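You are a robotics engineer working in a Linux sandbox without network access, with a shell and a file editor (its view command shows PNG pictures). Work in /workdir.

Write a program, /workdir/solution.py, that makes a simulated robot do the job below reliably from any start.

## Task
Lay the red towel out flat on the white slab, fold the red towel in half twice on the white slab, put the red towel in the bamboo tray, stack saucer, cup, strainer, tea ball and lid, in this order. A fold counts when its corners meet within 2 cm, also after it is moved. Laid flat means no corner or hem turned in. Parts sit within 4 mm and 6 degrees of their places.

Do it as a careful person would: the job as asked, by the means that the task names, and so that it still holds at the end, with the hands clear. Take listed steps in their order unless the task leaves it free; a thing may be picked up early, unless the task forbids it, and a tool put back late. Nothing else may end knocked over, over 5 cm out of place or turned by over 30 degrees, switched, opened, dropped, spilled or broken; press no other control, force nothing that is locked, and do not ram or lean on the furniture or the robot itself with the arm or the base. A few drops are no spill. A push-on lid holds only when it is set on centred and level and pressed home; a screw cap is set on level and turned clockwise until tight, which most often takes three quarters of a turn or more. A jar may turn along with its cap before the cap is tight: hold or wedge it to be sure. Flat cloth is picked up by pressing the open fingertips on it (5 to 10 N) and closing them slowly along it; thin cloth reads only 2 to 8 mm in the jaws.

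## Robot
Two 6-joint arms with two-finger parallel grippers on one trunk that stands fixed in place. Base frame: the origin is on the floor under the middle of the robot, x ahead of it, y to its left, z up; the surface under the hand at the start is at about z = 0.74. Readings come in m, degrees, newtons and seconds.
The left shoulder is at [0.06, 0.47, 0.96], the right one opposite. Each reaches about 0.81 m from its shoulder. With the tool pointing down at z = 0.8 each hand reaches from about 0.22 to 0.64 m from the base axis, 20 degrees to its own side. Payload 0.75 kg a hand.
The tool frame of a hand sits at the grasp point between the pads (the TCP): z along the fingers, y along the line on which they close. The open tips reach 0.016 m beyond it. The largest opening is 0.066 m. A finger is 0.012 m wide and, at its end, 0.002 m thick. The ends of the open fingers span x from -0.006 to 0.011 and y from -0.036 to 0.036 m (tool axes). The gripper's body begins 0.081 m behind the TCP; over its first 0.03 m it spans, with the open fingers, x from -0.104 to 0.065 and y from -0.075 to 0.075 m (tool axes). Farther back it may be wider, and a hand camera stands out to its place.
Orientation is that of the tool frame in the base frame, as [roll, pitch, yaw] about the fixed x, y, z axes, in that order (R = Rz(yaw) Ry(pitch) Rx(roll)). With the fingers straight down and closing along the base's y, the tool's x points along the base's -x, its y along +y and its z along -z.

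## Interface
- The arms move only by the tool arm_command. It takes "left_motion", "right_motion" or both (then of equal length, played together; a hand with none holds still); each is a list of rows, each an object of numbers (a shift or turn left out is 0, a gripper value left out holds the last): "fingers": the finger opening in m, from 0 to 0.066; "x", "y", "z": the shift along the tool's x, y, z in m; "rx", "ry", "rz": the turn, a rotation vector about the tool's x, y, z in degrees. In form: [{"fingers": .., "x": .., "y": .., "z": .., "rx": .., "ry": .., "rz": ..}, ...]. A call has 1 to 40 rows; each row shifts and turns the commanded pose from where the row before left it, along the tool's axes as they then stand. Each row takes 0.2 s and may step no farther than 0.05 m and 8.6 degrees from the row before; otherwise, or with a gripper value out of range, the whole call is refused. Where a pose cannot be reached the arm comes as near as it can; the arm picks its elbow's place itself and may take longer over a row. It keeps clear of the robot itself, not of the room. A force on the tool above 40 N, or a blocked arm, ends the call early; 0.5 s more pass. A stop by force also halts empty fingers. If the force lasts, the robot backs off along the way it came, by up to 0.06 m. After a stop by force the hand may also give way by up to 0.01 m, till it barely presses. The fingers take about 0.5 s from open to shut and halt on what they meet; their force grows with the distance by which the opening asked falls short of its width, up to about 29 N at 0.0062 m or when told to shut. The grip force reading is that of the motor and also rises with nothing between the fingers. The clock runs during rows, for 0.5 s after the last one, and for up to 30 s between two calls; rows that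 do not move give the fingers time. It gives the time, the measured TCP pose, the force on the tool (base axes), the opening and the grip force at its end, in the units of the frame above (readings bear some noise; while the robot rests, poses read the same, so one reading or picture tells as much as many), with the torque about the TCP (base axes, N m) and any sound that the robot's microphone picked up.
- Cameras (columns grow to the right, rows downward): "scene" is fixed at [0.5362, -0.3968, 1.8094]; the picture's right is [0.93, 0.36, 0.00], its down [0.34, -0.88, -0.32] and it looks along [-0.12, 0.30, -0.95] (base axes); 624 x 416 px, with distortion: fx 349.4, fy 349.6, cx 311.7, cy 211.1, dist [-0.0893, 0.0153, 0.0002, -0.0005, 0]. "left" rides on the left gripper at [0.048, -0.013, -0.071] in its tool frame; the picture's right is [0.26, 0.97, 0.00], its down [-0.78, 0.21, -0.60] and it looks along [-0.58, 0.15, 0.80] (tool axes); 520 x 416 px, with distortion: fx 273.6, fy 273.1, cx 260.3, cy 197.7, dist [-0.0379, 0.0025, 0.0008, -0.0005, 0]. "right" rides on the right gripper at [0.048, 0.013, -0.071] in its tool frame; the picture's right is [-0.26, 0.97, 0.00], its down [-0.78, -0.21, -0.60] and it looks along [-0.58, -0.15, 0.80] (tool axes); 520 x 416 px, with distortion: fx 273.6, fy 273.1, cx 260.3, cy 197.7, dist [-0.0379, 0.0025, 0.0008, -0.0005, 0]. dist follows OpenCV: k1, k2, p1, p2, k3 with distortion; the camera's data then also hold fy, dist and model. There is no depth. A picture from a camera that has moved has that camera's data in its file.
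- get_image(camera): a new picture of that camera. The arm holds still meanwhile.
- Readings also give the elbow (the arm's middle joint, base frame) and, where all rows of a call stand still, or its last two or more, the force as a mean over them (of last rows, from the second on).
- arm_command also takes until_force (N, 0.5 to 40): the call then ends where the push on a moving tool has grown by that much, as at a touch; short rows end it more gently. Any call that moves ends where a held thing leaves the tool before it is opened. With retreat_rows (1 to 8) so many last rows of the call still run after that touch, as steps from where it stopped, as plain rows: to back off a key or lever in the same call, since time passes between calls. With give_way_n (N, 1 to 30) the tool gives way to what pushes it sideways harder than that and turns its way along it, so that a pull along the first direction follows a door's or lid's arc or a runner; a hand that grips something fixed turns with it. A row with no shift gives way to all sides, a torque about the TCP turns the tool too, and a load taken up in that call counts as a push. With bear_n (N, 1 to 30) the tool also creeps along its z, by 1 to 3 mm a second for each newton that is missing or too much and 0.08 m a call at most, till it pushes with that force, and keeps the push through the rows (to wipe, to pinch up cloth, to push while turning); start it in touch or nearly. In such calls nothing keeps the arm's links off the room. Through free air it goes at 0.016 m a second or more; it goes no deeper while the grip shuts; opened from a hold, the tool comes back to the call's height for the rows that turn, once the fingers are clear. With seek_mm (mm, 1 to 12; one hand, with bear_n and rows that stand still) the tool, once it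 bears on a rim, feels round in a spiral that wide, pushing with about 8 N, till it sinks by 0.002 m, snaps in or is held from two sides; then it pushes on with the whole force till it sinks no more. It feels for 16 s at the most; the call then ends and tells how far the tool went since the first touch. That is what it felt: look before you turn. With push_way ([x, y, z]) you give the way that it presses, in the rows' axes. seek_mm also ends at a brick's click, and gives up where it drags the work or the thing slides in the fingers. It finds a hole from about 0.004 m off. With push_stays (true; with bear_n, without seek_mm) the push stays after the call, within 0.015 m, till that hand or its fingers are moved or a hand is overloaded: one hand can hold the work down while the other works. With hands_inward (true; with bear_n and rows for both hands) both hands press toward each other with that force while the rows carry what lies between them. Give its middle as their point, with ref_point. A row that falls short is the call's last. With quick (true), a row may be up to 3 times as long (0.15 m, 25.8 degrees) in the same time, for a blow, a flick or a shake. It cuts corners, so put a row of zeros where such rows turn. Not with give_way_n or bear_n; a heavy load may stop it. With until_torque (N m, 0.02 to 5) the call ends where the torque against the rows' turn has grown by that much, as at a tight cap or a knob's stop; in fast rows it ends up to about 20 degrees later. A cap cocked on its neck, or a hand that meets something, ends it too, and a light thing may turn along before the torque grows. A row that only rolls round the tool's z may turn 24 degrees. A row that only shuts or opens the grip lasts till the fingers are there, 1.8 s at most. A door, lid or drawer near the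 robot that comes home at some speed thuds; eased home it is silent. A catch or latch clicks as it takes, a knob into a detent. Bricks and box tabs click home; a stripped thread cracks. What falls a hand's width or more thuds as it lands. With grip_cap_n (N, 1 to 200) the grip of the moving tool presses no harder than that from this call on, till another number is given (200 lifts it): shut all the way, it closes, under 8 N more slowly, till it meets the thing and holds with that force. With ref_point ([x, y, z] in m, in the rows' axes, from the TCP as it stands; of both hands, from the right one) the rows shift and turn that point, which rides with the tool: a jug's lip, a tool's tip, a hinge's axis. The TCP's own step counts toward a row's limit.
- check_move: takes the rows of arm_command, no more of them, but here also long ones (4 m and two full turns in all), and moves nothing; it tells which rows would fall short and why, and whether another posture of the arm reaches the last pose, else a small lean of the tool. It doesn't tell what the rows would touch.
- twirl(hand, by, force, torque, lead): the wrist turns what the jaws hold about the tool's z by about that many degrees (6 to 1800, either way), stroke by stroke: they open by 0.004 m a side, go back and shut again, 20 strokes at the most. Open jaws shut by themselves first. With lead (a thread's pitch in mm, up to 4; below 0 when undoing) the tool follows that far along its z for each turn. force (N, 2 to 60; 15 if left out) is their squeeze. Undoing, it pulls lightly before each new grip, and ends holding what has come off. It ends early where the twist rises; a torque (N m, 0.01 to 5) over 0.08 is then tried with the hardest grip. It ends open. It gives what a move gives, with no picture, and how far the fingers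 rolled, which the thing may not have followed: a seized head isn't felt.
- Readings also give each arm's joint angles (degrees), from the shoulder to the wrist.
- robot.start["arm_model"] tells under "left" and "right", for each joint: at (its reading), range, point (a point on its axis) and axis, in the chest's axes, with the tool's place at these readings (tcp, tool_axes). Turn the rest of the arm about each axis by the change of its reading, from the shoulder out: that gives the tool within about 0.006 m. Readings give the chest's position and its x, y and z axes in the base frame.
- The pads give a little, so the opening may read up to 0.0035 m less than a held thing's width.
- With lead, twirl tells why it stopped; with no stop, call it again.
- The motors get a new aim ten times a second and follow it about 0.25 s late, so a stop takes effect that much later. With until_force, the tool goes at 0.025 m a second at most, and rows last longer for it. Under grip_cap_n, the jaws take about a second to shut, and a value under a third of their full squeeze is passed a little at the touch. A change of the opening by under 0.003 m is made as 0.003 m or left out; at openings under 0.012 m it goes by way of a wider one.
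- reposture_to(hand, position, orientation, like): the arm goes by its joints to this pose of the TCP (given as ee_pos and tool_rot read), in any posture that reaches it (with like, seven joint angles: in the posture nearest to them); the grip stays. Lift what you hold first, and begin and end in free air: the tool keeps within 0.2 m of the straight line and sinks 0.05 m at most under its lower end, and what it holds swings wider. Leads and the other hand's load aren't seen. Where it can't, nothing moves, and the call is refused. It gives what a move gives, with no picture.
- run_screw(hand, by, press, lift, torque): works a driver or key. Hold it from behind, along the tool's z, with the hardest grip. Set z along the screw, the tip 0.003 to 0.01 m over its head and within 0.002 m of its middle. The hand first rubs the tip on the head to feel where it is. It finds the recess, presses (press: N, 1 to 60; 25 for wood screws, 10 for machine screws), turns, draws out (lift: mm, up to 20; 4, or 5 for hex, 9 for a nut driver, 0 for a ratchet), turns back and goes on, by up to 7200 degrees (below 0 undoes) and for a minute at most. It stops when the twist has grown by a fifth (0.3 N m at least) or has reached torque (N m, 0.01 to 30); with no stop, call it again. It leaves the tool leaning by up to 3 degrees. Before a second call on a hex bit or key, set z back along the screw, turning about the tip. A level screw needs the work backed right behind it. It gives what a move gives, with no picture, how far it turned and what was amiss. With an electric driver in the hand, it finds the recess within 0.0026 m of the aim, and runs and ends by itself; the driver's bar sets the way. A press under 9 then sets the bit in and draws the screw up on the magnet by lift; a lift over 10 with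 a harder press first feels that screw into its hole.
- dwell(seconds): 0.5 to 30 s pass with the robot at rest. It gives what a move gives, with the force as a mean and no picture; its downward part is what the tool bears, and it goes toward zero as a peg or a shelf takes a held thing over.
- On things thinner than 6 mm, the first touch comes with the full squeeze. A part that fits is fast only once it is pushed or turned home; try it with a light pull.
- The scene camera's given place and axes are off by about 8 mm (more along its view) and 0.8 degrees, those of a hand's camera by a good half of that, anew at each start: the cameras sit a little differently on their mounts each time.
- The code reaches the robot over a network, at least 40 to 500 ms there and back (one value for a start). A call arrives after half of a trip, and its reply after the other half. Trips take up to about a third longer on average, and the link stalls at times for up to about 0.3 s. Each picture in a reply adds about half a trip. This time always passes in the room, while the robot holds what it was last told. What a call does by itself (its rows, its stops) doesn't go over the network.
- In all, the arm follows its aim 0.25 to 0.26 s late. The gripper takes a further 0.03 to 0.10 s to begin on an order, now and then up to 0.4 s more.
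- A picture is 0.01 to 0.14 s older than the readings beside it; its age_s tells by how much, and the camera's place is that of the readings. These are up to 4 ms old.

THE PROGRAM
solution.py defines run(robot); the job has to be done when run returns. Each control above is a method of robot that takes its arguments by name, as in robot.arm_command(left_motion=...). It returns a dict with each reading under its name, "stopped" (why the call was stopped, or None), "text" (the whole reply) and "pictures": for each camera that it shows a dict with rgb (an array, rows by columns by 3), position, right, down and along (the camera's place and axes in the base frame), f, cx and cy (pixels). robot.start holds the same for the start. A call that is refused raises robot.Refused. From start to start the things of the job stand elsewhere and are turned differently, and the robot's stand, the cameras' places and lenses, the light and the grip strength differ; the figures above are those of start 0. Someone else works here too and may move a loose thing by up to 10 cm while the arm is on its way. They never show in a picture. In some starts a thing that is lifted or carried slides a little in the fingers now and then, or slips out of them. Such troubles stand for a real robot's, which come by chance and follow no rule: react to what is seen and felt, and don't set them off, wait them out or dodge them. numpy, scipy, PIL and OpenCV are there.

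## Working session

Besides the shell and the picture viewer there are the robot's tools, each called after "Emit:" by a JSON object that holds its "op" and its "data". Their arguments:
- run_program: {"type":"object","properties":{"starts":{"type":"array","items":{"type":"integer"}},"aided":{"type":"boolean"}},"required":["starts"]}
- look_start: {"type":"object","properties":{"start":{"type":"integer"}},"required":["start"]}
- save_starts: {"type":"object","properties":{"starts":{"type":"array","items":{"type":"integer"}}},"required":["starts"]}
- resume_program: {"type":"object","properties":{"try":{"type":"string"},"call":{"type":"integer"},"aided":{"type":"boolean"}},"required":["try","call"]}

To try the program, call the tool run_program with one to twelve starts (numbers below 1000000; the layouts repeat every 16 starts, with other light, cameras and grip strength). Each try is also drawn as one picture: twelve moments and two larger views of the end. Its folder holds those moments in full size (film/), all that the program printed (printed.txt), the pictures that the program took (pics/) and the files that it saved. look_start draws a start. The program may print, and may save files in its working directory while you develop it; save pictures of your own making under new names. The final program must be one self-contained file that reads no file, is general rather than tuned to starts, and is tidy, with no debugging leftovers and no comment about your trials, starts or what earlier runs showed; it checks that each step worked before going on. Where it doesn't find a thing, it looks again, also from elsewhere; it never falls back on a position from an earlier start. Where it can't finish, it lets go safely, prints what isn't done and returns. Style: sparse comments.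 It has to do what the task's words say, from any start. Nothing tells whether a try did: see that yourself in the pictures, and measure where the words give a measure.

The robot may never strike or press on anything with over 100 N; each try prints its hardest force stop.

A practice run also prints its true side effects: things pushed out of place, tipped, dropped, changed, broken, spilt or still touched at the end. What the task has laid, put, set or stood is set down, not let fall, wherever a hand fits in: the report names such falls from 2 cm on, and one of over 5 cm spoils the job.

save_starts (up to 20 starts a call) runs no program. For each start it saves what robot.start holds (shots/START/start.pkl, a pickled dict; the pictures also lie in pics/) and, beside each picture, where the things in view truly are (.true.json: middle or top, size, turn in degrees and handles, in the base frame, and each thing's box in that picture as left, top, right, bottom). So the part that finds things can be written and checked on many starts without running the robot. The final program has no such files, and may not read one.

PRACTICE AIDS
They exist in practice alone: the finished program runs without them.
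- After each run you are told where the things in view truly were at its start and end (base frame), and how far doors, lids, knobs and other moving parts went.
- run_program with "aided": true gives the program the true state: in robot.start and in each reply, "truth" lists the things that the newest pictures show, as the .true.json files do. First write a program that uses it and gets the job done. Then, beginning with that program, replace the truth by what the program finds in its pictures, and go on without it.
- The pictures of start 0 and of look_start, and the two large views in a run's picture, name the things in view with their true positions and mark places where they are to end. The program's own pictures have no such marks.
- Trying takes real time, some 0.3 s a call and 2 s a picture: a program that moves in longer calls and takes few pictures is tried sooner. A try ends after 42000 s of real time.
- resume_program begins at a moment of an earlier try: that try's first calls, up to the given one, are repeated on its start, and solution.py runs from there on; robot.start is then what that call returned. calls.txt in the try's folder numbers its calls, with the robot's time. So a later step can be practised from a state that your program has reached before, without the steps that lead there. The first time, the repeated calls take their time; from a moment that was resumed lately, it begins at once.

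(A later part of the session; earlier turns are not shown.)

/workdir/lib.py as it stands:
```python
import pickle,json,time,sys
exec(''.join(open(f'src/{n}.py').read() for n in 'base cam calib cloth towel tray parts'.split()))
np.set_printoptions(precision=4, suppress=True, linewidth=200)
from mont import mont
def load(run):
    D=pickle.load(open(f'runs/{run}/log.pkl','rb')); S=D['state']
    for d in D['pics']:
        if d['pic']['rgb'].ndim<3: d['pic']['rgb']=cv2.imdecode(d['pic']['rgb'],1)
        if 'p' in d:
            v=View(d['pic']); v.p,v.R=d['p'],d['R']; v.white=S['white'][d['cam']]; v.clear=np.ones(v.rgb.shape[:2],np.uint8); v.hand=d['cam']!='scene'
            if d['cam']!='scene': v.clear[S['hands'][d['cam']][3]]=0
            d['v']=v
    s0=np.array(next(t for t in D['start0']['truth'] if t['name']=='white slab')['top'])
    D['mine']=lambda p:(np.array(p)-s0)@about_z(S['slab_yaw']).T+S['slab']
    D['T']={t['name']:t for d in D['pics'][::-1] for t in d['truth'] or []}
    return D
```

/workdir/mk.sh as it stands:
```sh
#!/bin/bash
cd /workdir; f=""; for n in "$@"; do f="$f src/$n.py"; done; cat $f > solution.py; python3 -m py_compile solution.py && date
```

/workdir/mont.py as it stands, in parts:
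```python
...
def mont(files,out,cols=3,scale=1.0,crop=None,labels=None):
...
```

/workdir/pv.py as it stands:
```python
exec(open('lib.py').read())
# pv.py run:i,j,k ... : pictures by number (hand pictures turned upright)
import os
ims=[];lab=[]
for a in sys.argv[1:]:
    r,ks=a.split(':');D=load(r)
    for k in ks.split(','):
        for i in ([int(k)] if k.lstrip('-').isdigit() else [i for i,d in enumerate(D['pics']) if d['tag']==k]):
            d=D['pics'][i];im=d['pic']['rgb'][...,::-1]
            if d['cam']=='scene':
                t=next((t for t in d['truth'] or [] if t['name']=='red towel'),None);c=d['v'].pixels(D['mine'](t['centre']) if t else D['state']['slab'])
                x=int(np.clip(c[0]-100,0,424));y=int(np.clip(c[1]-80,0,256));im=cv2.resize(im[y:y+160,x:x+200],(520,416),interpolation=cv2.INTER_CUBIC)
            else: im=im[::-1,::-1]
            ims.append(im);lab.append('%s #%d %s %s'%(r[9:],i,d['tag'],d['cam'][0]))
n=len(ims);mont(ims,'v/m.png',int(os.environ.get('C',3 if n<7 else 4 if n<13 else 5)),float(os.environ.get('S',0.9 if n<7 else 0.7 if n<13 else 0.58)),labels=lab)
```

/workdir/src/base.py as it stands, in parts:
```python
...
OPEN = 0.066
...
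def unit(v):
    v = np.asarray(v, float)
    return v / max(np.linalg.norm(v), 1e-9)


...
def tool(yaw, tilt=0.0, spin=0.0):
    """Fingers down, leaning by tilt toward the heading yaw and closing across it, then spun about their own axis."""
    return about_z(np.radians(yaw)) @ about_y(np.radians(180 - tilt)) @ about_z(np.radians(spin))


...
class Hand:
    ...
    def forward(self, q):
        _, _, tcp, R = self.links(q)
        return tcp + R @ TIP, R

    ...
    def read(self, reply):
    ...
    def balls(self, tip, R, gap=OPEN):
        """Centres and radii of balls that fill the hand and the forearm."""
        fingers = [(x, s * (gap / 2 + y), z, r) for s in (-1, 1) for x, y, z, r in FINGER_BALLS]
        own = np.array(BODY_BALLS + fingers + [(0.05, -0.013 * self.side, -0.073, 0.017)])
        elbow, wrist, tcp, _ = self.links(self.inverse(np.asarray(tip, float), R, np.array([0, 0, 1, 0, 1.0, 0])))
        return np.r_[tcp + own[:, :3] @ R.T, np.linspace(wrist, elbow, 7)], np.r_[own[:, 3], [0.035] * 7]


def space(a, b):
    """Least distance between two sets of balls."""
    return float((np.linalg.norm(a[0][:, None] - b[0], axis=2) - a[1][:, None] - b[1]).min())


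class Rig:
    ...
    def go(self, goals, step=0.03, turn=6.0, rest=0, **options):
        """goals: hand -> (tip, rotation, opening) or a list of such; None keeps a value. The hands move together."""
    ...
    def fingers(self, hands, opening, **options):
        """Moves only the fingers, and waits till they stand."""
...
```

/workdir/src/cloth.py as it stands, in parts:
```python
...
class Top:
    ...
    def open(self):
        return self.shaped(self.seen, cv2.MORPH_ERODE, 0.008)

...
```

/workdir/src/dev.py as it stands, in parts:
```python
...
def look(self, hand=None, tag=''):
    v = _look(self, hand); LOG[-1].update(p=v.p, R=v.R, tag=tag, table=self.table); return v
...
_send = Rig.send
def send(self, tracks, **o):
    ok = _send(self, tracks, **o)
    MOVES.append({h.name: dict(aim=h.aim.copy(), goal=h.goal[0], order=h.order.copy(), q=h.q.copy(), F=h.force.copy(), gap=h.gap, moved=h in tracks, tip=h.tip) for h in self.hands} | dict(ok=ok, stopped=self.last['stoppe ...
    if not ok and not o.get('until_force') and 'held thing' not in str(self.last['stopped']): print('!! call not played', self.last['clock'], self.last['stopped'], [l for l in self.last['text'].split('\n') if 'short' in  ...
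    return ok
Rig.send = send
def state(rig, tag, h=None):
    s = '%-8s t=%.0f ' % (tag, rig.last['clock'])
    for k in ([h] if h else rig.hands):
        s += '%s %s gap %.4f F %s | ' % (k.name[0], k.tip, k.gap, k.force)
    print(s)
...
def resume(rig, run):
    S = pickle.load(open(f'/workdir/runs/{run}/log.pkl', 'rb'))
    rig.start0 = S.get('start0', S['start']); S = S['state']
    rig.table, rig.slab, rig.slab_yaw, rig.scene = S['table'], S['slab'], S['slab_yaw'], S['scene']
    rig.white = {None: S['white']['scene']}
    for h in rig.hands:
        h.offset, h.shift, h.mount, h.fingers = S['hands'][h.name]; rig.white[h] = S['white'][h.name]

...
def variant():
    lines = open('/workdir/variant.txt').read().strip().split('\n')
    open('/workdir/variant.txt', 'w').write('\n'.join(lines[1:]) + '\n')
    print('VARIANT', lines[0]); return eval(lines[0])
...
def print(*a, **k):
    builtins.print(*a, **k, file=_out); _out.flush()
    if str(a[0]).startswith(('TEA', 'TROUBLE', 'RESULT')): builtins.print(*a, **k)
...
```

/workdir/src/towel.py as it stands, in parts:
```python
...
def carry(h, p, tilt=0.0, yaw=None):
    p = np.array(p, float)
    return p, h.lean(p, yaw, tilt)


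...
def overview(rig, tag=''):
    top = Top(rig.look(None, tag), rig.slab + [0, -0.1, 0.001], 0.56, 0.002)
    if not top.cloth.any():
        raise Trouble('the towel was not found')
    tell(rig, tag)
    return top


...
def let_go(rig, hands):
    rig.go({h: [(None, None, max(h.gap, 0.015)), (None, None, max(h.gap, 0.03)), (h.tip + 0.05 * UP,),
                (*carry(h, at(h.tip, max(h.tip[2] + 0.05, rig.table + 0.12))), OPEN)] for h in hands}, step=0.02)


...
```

```bash
cd /workdir && tail -7 runs/071_start4/calls.txt | cut -c1-120; cat > src/e41.py <<'E'

def job(rig):
    L, R = rig.hands
    resume(rig, '071_start4'); z = rig.table
    def see(t): rig.look(L, t); overview(rig, t)
    see('a')
    rig.go({L: carry(L, [0.48, 0.1, z + 0.12], 55), R: carry(R, [0.42, -0.05, z + 0.14], 40)}); see('b'); rig.look(R, 'b')
    rig.go({L: carry(L, [0.48, 0.1, z + 0.15], 0)})
    rig.robot.arm_command(left_motion=[{'z': -0.1}, {}, {'z': 0.1}, {'z': -0.1}, {'z': 0.1}, {}], quick=True); see('c')
    rig.go({L: [carry(L, [0.48, 0.1, z - 0.003], 0), (None, None, 0.03), (None, None, 0.066), carry(L, [0.48, 0.1, z + 0.12], 0)]}, free=False); see('d'); rig.look(R, 'd')
E
./mk.sh base cam calib cloth dev towel tray e41
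```

```text
49 75.8 s arm_command
50 77.5 s arm_command
51 79.7 s arm_command
52 83.6 s arm_command
53 83.7 s get_image
54 89.6 s arm_command
55 89.7 s get_image
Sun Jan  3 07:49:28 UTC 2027
```

Emit:
{"op": "resume_program", "data": {"try": "071_start4", "call": 51, "aided": true}}

```text
start 4: the program ran to its end; ended at 92 s after 14 calls; force stops 0; side effects: towel tray was pushed out of place; tea towel is still touched; picture: runs/072_start4/film.png
truly, at the start (base frame, m): red towel middle [0.569, 0.129, 0.764], its own corners [[0.626, 0.22, 0.741], [0.52, 0.125, 0.741], [0.514, 0.022, 0.741], [0.688, 0.154, 0.741]], 22% lying open; white slab top [0.448, 0.03, 0.74], turned -90.0 degrees; towel tray top [0.437, -0.258, 0.746], turned -76.0 degrees; green saucer middle [0.302, 0.361, 0.757], turned 94.0 degrees; green tea cup middle [0.408, 0.405, 0.783], turned -88.0 degrees; tea strainer middle [0.439, 0.311, 0.771], turned -88.0 degrees; pressed tea ball middle [0.526, 0.315, 0.762], turned -89.0 degrees; green cup lid middle [0.678, 0.369, 0.756], turned -109.0 degrees; tea board middle [0.412, 0.358, 0.747], turned -88.0 degrees; bamboo tray middle [0.437, -0.258, 0.751], turned -76.0 degrees
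truly, at the end (base frame, m): red towel middle [0.424, -0.003, 0.791], its own corners [[0.349, -0.064, 0.741], [0.479, 0.076, 0.741], [0.434, 0.099, 0.95], [0.286, -0.065, 0.741]], 33% lying open; white slab top [0.448, 0.03, 0.74], turned -90.0 degrees; towel tray top [0.428, -0.448, 0.746], turned -90.0 degrees; green saucer middle [0.302, 0.361, 0.757], turned 94.0 degrees; green tea cup middle [0.408, 0.405, 0.783], turned -88.0 degrees; tea strainer middle [0.439, 0.311, 0.771], turned -88.0 degrees; pressed tea ball middle [0.526, 0.315, 0.762], turned -89.0 degrees; green cup lid middle [0.678, 0.369, 0.756], turned -109.0 degrees; tea board middle [0.412, 0.358, 0.747], turned -88.0 degrees; bamboo tray middle [0.428, -0.448, 0.751], turned -90.0 degrees
```

```bash
cd /workdir && cat runs/072_start4/mine.txt | cut -c1-200; python3 pv.py 072_start4:0,1,2,4,5,7,9
```

```text
  [a t=80] [[344, -67, 1], [441, 14, 2], [469, 141, 110], [281, -77, 1]] open 0.38 top 0.86
  [b t=84] [[344, -67, 1], [441, 14, 1], [432, 90, 118], [281, -77, 1]] open 0.35 top 0.879
  [c t=87] [[347, -65, 1], [478, 87, 2], [431, 96, 228], [286, -66, 1]] open 0.31 top 0.977
  [d t=92] [[348, -65, 1], [478, 75, 1], [433, 98, 209], [285, -66, 1]] open 0.33 top 0.957
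```

View /workdir/v/m.png

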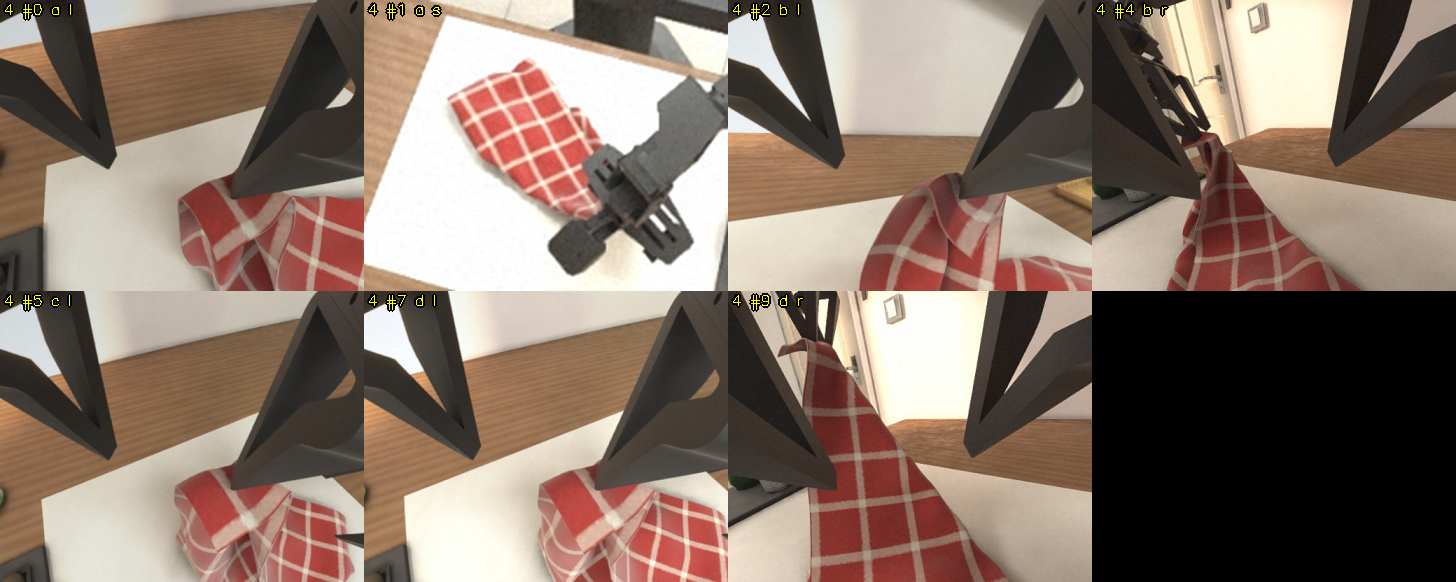

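```bash
cd /workdir && cat > src/e41.py <<'E'

def job(rig):
    L, R = rig.hands
    resume(rig, '071_start4'); z = rig.table
    def see(t): rig.look(L, t); overview(rig, t)
    if variant():
        rig.go({L: [carry(L, [0.48, 0.14, z - 0.005], 0), (None, None, 0.03), (None, None, 0.066), carry(L, [0.48, 0.14, z + 0.12], 0)]}, step=0.015, free=False); see('wipe')
        rig.fingers([L], 0); rig.fingers([L], OPEN); see('snap')
    rig.go({L: carry(L, [0.48, 0.12, z + 0.08]), R: (*carry(R, [0.37, 0.0, z + 0.08]), 0.03)})
    rig.go({R: ([0.37, 0.0, z - 0.004],)}, step=0.015, free=False)
    rig.go({L: carry(L, [0.5, 0.14, z + 0.17])}, step=0.015, free=False); state(rig, 'pulled'); see('pull')
    let_go(rig, [R]); see('end')
E
printf '1\n0\n' > variant.txt; ./mk.sh base cam calib cloth dev towel tray e41
```

```text
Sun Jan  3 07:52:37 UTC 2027
```

Emit:
{"op": "resume_program", "data": {"try": "071_start4", "call": 51, "aided": true}}

```text
start 4: the program ran to its end; ended at 101 s after 16 calls; force stops 0; side effects: towel tray was pushed out of place; tea towel is still touched; picture: runs/073_start4/film.png
truly, at the start (base frame, m): red towel middle [0.569, 0.129, 0.764], its own corners [[0.626, 0.22, 0.741], [0.52, 0.125, 0.741], [0.514, 0.022, 0.741], [0.688, 0.154, 0.741]], 22% lying open; white slab top [0.448, 0.03, 0.74], turned -90.0 degrees; towel tray top [0.437, -0.258, 0.746], turned -76.0 degrees; green saucer middle [0.302, 0.361, 0.757], turned 94.0 degrees; green tea cup middle [0.408, 0.405, 0.783], turned -88.0 degrees; tea strainer middle [0.439, 0.311, 0.771], turned -88.0 degrees; pressed tea ball middle [0.526, 0.315, 0.762], turned -89.0 degrees; green cup lid middle [0.678, 0.369, 0.756], turned -109.0 degrees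; tea board middle [0.412, 0.358, 0.747], turned -88.0 degrees; bamboo tray middle [0.437, -0.258, 0.751], turned -76.0 degrees
truly, at the end (base frame, m): red towel middle [0.415, -0.004, 0.772], its own corners [[0.351, -0.056, 0.741], [0.442, 0.019, 0.742], [0.444, 0.117, 0.898], [0.28, -0.072, 0.741]], 34% lying open; towel tray top [0.428, -0.448, 0.746], turned -90.0 degrees; green saucer middle [0.302, 0.361, 0.757], turned 94.0 degrees; green tea cup middle [0.408, 0.405, 0.783], turned -88.0 degrees; tea strainer middle [0.439, 0.311, 0.771], turned -88.0 degrees; pressed tea ball middle [0.526, 0.315, 0.762], turned -89.0 degrees; green cup lid middle [0.678, 0.369, 0.756], turned -109.0 degrees; tea board middle [0.412, 0.358, 0.747], turned -88.0 degrees
```

```bash
cd /workdir && cat runs/073_start4/mine.txt | cut -c1-200
```

```text
VARIANT 1
  [wipe t=85] [[351, -57, 1], [440, 15, 1], [436, 134, 119], [279, -74, 1]] open 0.36 top 0.87
  [snap t=89] [[350, -57, 1], [441, 17, 2], [436, 134, 124], [279, -73, 1]] open 0.36 top 0.873
pulled   t=97 l [0.4847 0.1194 0.9094] gap 0.0661 F [ 2.4 -1.1 -4. ] | r [0.3531 0.0116 0.7434] gap 0.0296 F [-5.  -7.9 14.7] | 
  [pull t=97] [[350, -57, 1], [442, 18, 2], [442, 116, 158], [280, -72, 1]] open 0.34 top 0.91
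  [end t=100] [[350, -57, 1], [441, 18, 2], [443, 116, 158], [279, -73, 1]] open 0.34 top 0.91
```

```bash
cd /workdir && cat > src/e41.py <<'E'

def job(rig):
    L, R = rig.hands
    resume(rig, '071_start4'); z = rig.table
    def see(t): rig.look(L, t); overview(rig, t); state(rig, t)
    rig.go({L: carry(L, [0.48, 0.12, z + 0.08]), R: (*carry(R, [0.37, 0.0, z + 0.08]), 0.03)})
    rig.go({R: ([0.37, 0.0, z - 0.02],), L: ([0.47, 0.11, z + 0.12], tool(-125, 45))}, step=0.015, free=False)
    for s in (0.03, 0.05, 0.07, 0.09, 0.12, 0.16):
        rig.go({L: (np.array([0.47, 0.11, z + 0.12]) + s * unit([0.1, 0.11, 0.14]),)}, step=0.01, free=False); see('pull')
    let_go(rig, [R]); see('end')
E
./mk.sh base cam calib cloth dev towel tray e41
```

```text
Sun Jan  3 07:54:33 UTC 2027
```

Emit:
{"op": "resume_program", "data": {"try": "071_start4", "call": 51, "aided": true}}

```text
start 4: the program ran to its end; ended at 99 s after 23 calls; force stops 1, the hardest at 40 N; side effects: towel tray was pushed out of place; tea towel is still touched; picture: runs/074_start4/film.png
truly, at the start (base frame, m): red towel middle [0.569, 0.129, 0.764], its own corners [[0.626, 0.22, 0.741], [0.52, 0.125, 0.741], [0.514, 0.022, 0.741], [0.688, 0.154, 0.741]], 22% lying open; white slab top [0.448, 0.03, 0.74], turned -90.0 degrees; towel tray top [0.437, -0.258, 0.746], turned -76.0 degrees; green saucer middle [0.302, 0.361, 0.757], turned 94.0 degrees; green tea cup middle [0.408, 0.405, 0.783], turned -88.0 degrees; tea strainer middle [0.439, 0.311, 0.771], turned -88.0 degrees; pressed tea ball middle [0.526, 0.315, 0.762], turned -89.0 degrees; green cup lid middle [0.678, 0.369, 0.756], turned -109.0 degrees; tea board middle [0.412, 0.358, 0.747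], turned -88.0 degrees; bamboo tray middle [0.437, -0.258, 0.751], turned -76.0 degrees
truly, at the end (base frame, m): red towel middle [0.478, 0.093, 0.801], its own corners [[0.37, -0.024, 0.741], [0.527, 0.176, 0.741], [0.505, 0.212, 0.96], [0.343, 0.046, 0.745]], 33% lying open; white slab top [0.448, 0.03, 0.74], turned -90.0 degrees; towel tray top [0.428, -0.448, 0.746], turned -90.0 degrees; green saucer middle [0.302, 0.361, 0.757], turned 94.0 degrees; green tea cup middle [0.408, 0.405, 0.783], turned -88.0 degrees; tea strainer middle [0.439, 0.311, 0.771], turned -88.0 degrees; pressed tea ball middle [0.526, 0.315, 0.762], turned -89.0 degrees; green cup lid middle [0.678, 0.369, 0.756], turned -109.0 degrees; tea board middle [0.412, 0.358, 0.747], turned -88.0 degrees
```

```bash
cd /workdir && cat runs/074_start4/mine.txt | cut -c1-200; C=7 S=0.42 python3 pv.py 074_start4:0,2,4,6,8,10,12
```

```text
!! call not played 86.2 stopped in row 8 (left hand): the force on the tool passed its limit at 40 N (the readings are from after the stop); the commanded pose is now the measured one []
  [pull t=89] [[344, -67, 1], [441, 15, 1], [440, 143, 129], [281, -77, 1]] open 0.35 top 0.883
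pull     t=89 l [0.4845 0.1257 0.8762] gap 0.0661 F [ 1.1 -1.7 -4.6] | r [0.3456 0.0181 0.7851] gap 0.0296 F [-3.3 -3.2 -3.1] | 
  [pull t=90] [[344, -67, 1], [442, 16, 2], [453, 154, 140], [281, -77, 1]] open 0.36 top 0.896
pull     t=90 l [0.4951 0.1376 0.8893] gap 0.0661 F [ 1.5 -1.  -4.3] | r [0.3456 0.0181 0.7852] gap 0.0296 F [-1.3 -2.9 -2.6] | 
  [pull t=91] [[348, -61, 1], [442, 30, 2], [462, 164, 157], [283, -69, 1]] open 0.36 top 0.913
pull     t=91 l [0.5047 0.1479 0.9065] gap 0.0661 F [ 0.3 -1.2 -3.3] | r [0.3456 0.0181 0.7852] gap 0.0296 F [-2.6 -3.8 -2.4] | 
  [pull t=93] [[353, -51, 1], [461, 59, 2], [471, 174, 172], [296, -40, 1]] open 0.35 top 0.928
pull     t=93 l [0.5145 0.1584 0.9209] gap 0.0661 F [-10.6   5.7  -1.5] | r [0.3456 0.0181 0.7852] gap 0.0296 F [-2.7 -4.2 -3.1] | 
  [pull t=94] [[363, -45, 1], [489, 112, 2], [485, 190, 192], [316, -2, 4]] open 0.35 top 0.948
pull     t=94 l [0.5288 0.1742 0.9411] gap 0.0661 F [-11.6   6.   -2.4] | r [0.3456 0.0181 0.7852] gap 0.0296 F [-1.7 -3.2 -3.8] | 
  [pull t=96] [[369, -25, 1], [526, 175, 1], [504, 211, 220], [342, 45, 5]] open 0.33 top 0.975
pull     t=96 l [0.5486 0.1944 0.9681] gap 0.0661 F [-13.7   5.3  -3.7] | r [0.3456 0.0181 0.7852] gap 0.0296 F [-2.5 -3.4 -2.5] | 
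  [end t=98] [[369, -25, 1], [526, 175, 1], [504, 211, 220], [342, 45, 5]] open 0.33 top 0.975
end      t=98 l [0.5488 0.1943 0.9682] gap 0.0661 F [-14.2   5.5  -3.2] | r [0.3475 0.0174 0.8628] gap 0.0657 F [ 0.7  0.8 -4.6] | 
```

View /workdir/v/m.png

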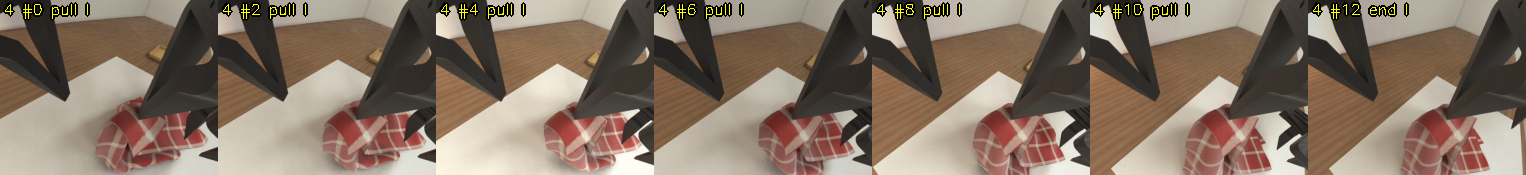

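```bash
cd /workdir && sed -i 's/z - 0.02\],)/z - 0.007],)/' src/e41.py && ./mk.sh base cam calib cloth dev towel tray e41
```

```text
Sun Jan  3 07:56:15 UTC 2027
```

Emit:
{"op": "resume_program", "data": {"try": "071_start4", "call": 51, "aided": true}}

```text
start 4: the program ran to its end; ended at 99 s after 23 calls; force stops 1, the hardest at 40 N; side effects: towel tray was pushed out of place; tea towel is still touched; picture: runs/075_start4/film.png
truly, at the start (base frame, m): red towel middle [0.569, 0.129, 0.764], its own corners [[0.626, 0.22, 0.741], [0.52, 0.125, 0.741], [0.514, 0.022, 0.741], [0.688, 0.154, 0.741]], 22% lying open; white slab top [0.448, 0.03, 0.74], turned -90.0 degrees; towel tray top [0.437, -0.258, 0.746], turned -76.0 degrees; green saucer middle [0.302, 0.361, 0.757], turned 94.0 degrees; green tea cup middle [0.408, 0.405, 0.783], turned -88.0 degrees; tea strainer middle [0.439, 0.311, 0.771], turned -88.0 degrees; pressed tea ball middle [0.526, 0.315, 0.762], turned -89.0 degrees; green cup lid middle [0.678, 0.369, 0.756], turned -109.0 degrees; tea board middle [0.412, 0.358, 0.747], turned -88.0 degrees; bamboo tray middle [0.437, -0.258, 0.751], turned -76.0 degrees
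truly, at the end (base frame, m): red towel middle [0.479, 0.092, 0.801], its own corners [[0.371, -0.024, 0.741], [0.528, 0.176, 0.741], [0.504, 0.211, 0.962], [0.343, 0.047, 0.745]], 33% lying open; white slab top [0.448, 0.03, 0.74], turned -90.0 degrees; towel tray top [0.428, -0.448, 0.746], turned -90.0 degrees; green saucer middle [0.302, 0.361, 0.757], turned 94.0 degrees; green tea cup middle [0.408, 0.405, 0.783], turned -88.0 degrees; tea strainer middle [0.439, 0.311, 0.771], turned -88.0 degrees; pressed tea ball middle [0.526, 0.315, 0.762], turned -89.0 degrees; green cup lid middle [0.678, 0.369, 0.756], turned -109.0 degrees; tea board middle [0.412, 0.358, 0.747], turned -88.0 degrees
```

```bash
cd /workdir && cat runs/075_start4/mine.txt | cut -c1-200; C=7 S=0.42 python3 pv.py 075_start4:0,2,4,6,8,10,12
```

```text
!! call not played 86.2 stopped in row 8 (left hand): the force on the tool passed its limit at 40 N (the readings are from after the stop) (hand on the other arm); the commanded pose is now the measu
  [pull t=89] [[344, -67, 1], [441, 15, 1], [439, 142, 131], [281, -77, 1]] open 0.35 top 0.883
pull     t=89 l [0.4829 0.1244 0.8765] gap 0.0661 F [ 1.  -1.7 -4.5] | r [0.3447 0.0176 0.7878] gap 0.0296 F [ 1.2  4.8 -2.8] | 
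  [pull t=90] [[344, -67, 1], [442, 16, 2], [452, 153, 145], [281, -77, 1]] open 0.35 top 0.899
pull     t=90 l [0.4948 0.1353 0.8919] gap 0.0661 F [ 0.4 -0.3 -3.9] | r [0.3447 0.0176 0.7878] gap 0.0296 F [ 3.1  4.9 -2.3] | 
  [pull t=91] [[346, -64, 1], [442, 28, 2], [461, 163, 158], [282, -73, 1]] open 0.36 top 0.913
pull     t=91 l [0.5036 0.1461 0.9056] gap 0.0661 F [-8.7  4.2 -1.2] | r [0.3447 0.0176 0.7878] gap 0.0296 F [ 1.9  4.3 -2.1] | 
  [pull t=93] [[349, -57, 1], [460, 57, 2], [469, 173, 174], [294, -41, 2]] open 0.36 top 0.928
pull     t=93 l [0.5132 0.1563 0.9211] gap 0.0661 F [-10.7   5.8  -1.6] | r [0.3447 0.0176 0.7878] gap 0.0296 F [ 1.8  3.7 -2.8] | 
  [pull t=94] [[359, -49, 1], [488, 109, 1], [484, 189, 195], [315, -4, 4]] open 0.35 top 0.948
pull     t=94 l [0.5277 0.1723 0.9414] gap 0.0661 F [-11.4   5.6  -2.6] | r [0.3448 0.0176 0.7878] gap 0.0296 F [ 3.   4.5 -2.3] | 
  [pull t=96] [[370, -25, 1], [527, 175, 1], [503, 210, 222], [342, 46, 5]] open 0.33 top 0.975
pull     t=96 l [0.5477 0.1927 0.9686] gap 0.0661 F [-14.6   6.3  -3. ] | r [0.3448 0.0176 0.7878] gap 0.0296 F [ 2.4  4.7 -2.7] | 
  [end t=99] [[370, -25, 1], [527, 175, 1], [503, 210, 222], [342, 46, 5]] open 0.33 top 0.975
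end      t=99 l [0.5479 0.1926 0.9686] gap 0.0661 F [-14.2   5.5  -3.2] | r [0.3473 0.0151 0.8633] gap 0.0657 F [ 1.   0.9 -4.7] | 
```

View /workdir/v/m.png

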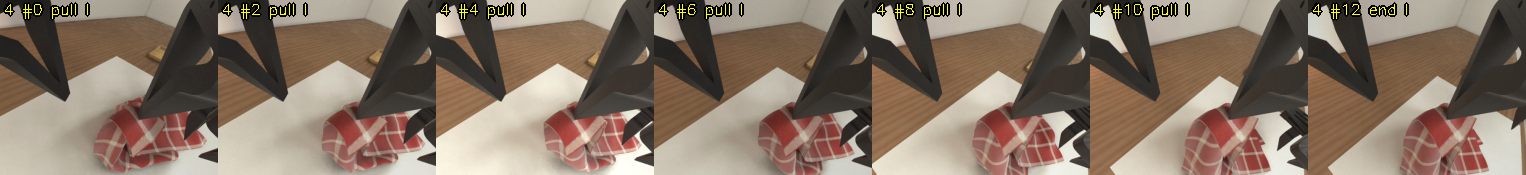

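```bash
cd /workdir && python3 - <<'E'
s=open('src/dev.py').read()
s=s.replace("def send(self, tracks, **o):\n","""def send(self, tracks, **o):
    n = len(next(iter(tracks.values())))
    least = min(space(*(h.balls(*h.forward((tracks[h][k][0] if h in tracks else h.q) + h.offset), (tracks[h][k][1] if h in tracks else None) or h.gap) for h in self.hands)) for k in range(n - 1, -1, -2))
    if least < 0.012: print('!! hands %.0f mm apart' % (least * 1000), self.last['clock'])
""")
open('src/dev.py','w').write(s)
s=open('src/e41.py').read()
s=s.replace("z - 0.007],), L: ([0.47, 0.11, z + 0.12], tool(-125, 45))","z - 0.012],), L: ([0.48, 0.12, z + 0.11],)").replace("np.array([0.47, 0.11, z + 0.12]) + s * unit([0.1, 0.11, 0.14])","np.array([0.48, 0.12, z + 0.12]) + s * unit([0.05, 0.06, 0.14])")
open('src/e41.py','w').write(s)
E
./mk.sh base cam calib cloth dev towel tray e41
```

```text
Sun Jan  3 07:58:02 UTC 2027
```

Emit:
{"op": "resume_program", "data": {"try": "071_start4", "call": 51, "aided": true}}

```text
start 4: the program ran to its end; ended at 99 s after 23 calls; force stops 1, the hardest at 40 N; side effects: towel tray was pushed out of place; tea towel is still touched; picture: runs/076_start4/film.png
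truly, at the start (base frame, m): red towel middle [0.569, 0.129, 0.764], its own corners [[0.626, 0.22, 0.741], [0.52, 0.125, 0.741], [0.514, 0.022, 0.741], [0.688, 0.154, 0.741]], 22% lying open; white slab top [0.448, 0.03, 0.74], turned -90.0 degrees; towel tray top [0.437, -0.258, 0.746], turned -76.0 degrees; green saucer middle [0.302, 0.361, 0.757], turned 94.0 degrees; green tea cup middle [0.408, 0.405, 0.783], turned -88.0 degrees; tea strainer middle [0.439, 0.311, 0.771], turned -88.0 degrees; pressed tea ball middle [0.526, 0.315, 0.762], turned -89.0 degrees; green cup lid middle [0.678, 0.369, 0.756], turned -109.0 degrees; tea board middle [0.412, 0.358, 0.747], turned -88.0 degrees; bamboo tray middle [0.437, -0.258, 0.751], turned -76.0 degrees
truly, at the end (base frame, m): red towel middle [0.436, 0.021, 0.794], its own corners [[0.355, -0.057, 0.741], [0.482, 0.085, 0.741], [0.467, 0.147, 0.95], [0.297, -0.028, 0.743]], 33% lying open; white slab top [0.448, 0.03, 0.74], turned -90.0 degrees; towel tray top [0.428, -0.448, 0.746], turned -90.0 degrees; green saucer middle [0.302, 0.361, 0.757], turned 94.0 degrees; green tea cup middle [0.408, 0.405, 0.783], turned -88.0 degrees; tea strainer middle [0.439, 0.311, 0.771], turned -88.0 degrees; pressed tea ball middle [0.526, 0.315, 0.762], turned -89.0 degrees; green cup lid middle [0.678, 0.369, 0.756], turned -109.0 degrees; tea board middle [0.412, 0.358, 0.747], turned -88.0 degrees
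```

```bash
cd /workdir && cat runs/076_start4/mine.txt | cut -c1-200; C=7 S=0.42 python3 pv.py 076_start4:0,2,4,6,8,10,12
```

```text
!! hands -17 mm apart 79.7
!! hands -29 mm apart 84.3
  [pull t=88] [[346, -62, 1], [442, 17, 1], [439, 115, 139], [281, -67, 1]] open 0.35 top 0.895
pull     t=88 l [0.4748 0.1109 0.8888] gap 0.0661 F [ 1.2 -2.2 -4.2] | r [0.3618 0.0138 0.7432] gap 0.0296 F [ -6.7 -10.3  20.4] | 
  [pull t=89] [[346, -62, 1], [443, 18, 2], [437, 118, 158], [281, -67, 1]] open 0.34 top 0.909
pull     t=89 l [0.4826 0.1194 0.9058] gap 0.0661 F [ 1.5 -1.2 -4. ] | r [0.3618 0.0138 0.7432] gap 0.0296 F [ -5.8 -10.   21.1] | 
  [pull t=91] [[346, -62, 1], [444, 26, 2], [443, 125, 175], [281, -67, 1]] open 0.34 top 0.925
pull     t=91 l [0.4881 0.1265 0.9229] gap 0.0661 F [ 1.4 -2.2 -3.5] | r [0.3618 0.0138 0.7432] gap 0.0296 F [ -7.  -10.6  21.2] | 
  [pull t=92] [[346, -61, 1], [446, 35, 2], [454, 132, 185], [281, -66, 1]] open 0.33 top 0.941
pull     t=92 l [0.4908 0.1309 0.9399] gap 0.0661 F [-10.5   6.8  -4.3] | r [0.3621 0.0144 0.7434] gap 0.0296 F [ -6.1 -10.3  20.4] | 
  [pull t=94] [[348, -59, 1], [454, 61, 1], [444, 129, 210], [282, -59, 1]] open 0.32 top 0.96
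pull     t=94 l [0.4895 0.1292 0.959 ] gap 0.0661 F [-18.7   7.9 -12.9] | r [0.3654 0.0176 0.7436] gap 0.0296 F [-0.2  0.2 16.1] | 
!! call not played 95.5 stopped in row 4 (left hand): the force on the tool passed its limit at 40 N (the readings are from after the stop); the commanded pose is now the measured one []
  [pull t=96] [[354, -59, 1], [466, 94, 1], [459, 142, 211], [292, -37, 3]] open 0.32 top 0.964
pull     t=96 l [0.5012 0.1386 0.9595] gap 0.0661 F [-10.3   6.   -4.4] | r [0.369  0.0176 0.7437] gap 0.0296 F [1.8 2.2 2.8] | 
  [end t=99] [[354, -58, 1], [481, 84, 1], [466, 146, 210], [296, -29, 3]] open 0.33 top 0.964
end      t=99 l [0.5033 0.1412 0.9594] gap 0.0661 F [ 0.9 -1.3  1.1] | r [0.3637 0.0279 0.8809] gap 0.0657 F [ 6.7 11.2 -0.1] | 
```

View /workdir/v/m.png

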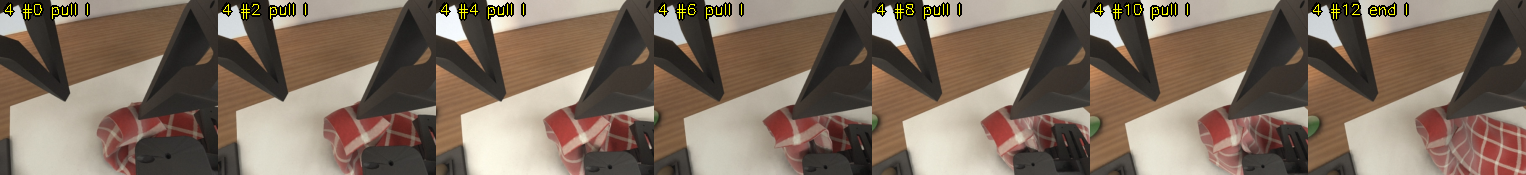

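```bash
cd /workdir && cat > t15.py <<'E'
import pickle,sys,re,numpy as np
for r in sys.argv[1:]:
    D=pickle.load(open(f'runs/{r}/log.pkl','rb'));o=[]
    for h in('left','right'):
        g=[]
        for m in D['moves']:
            if m[h]['gap']<0.012: g.append(m[h]['gap'])
            elif g:
                if len(g)>2:o.append('%.0f>%.0f'%(g[0]*1e4,g[-1]*1e4))
                g=[]
    print(r[9:],' '.join(o),set(re.findall(r'grip_force: (\d\d)',' '.join(m['text'] for m in D['moves'] ))) and max(map(float,re.findall(r'grip_force: ([\d.]+)',' '.join(m['text'] for m in D['moves'])))))
E
python3 t15.py $(ls runs | grep ^071); python3 - <<'E'
exec(open('/workdir/lib.py').read())
ims=[]
for r,i in (('072_start4',0),('072_start4',2),('076_start4',8),('076_start4',12)):
    im=load(r)['pics'][i]['pic']['rgb'][::-1,::-1,::-1];ims.append(im[205:335,270:410])
mont(ims,'v/m.png',4,2.6)
E
```

```text
0 42>40 25>25 25>25 22>24 24>24 27>25 29.8
1 19>19 17>17 23>23 15>15 27>27 19>19 23>23 23>23 44>25 27>27 42>23 38>36 25>25 21>21 40>23 42>29 33.7
11 44>44 40>38 22>22 16>16 22>22 26>24 26>22 40>36 22>22 20>20 33.7
12 24>22 115>21 25>24 22>22 24>22 22>22 15>13 24>24 32>24 24>24 33.7
13 79>76 22>22 43>22 22>22 22>18 29>29 25>25 32>32 18>18 14>14 25>25 22>22 22>22 43>22 18>18 43>29 25>25 22>22 31.7
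14 46>35 113>22 10>10 20>19 34>31 22>22 23>23 20>19 49>26 24>24 22>22 52>25 37>34 22>22 24>23 19>19 22>22 23>23 23>22 25>25 33.8
2 67>64 72>26 75>67 23>23 26>26 32>29 49>46 99>101 75>32 35>35 81>78 17>17 23>23 23>23 22.8
3 18>16 22>20 28>28 24>22 24>22 26>26 20>20 12>12 36>34 24>24 18>18 24>24 20>20 36>36 33.7
4 23>15 33.3
5 27>27 27>20 51>44 41>37 34>34 44>37 51>20 31>31 24>24 24>20 31>20 41>41 37>37 27>27 54>24 24>24 24>24 20>20 61>20 20>20 22.6
7 36>21 18>18 18>15 24>24 24>24 33>30 108>18 36>24 18>18 24>24 21>21 24>24 18>18 12>12 24>21 63>24 33.8
8 42>39 31>31 28>28 20>20 32.5
```

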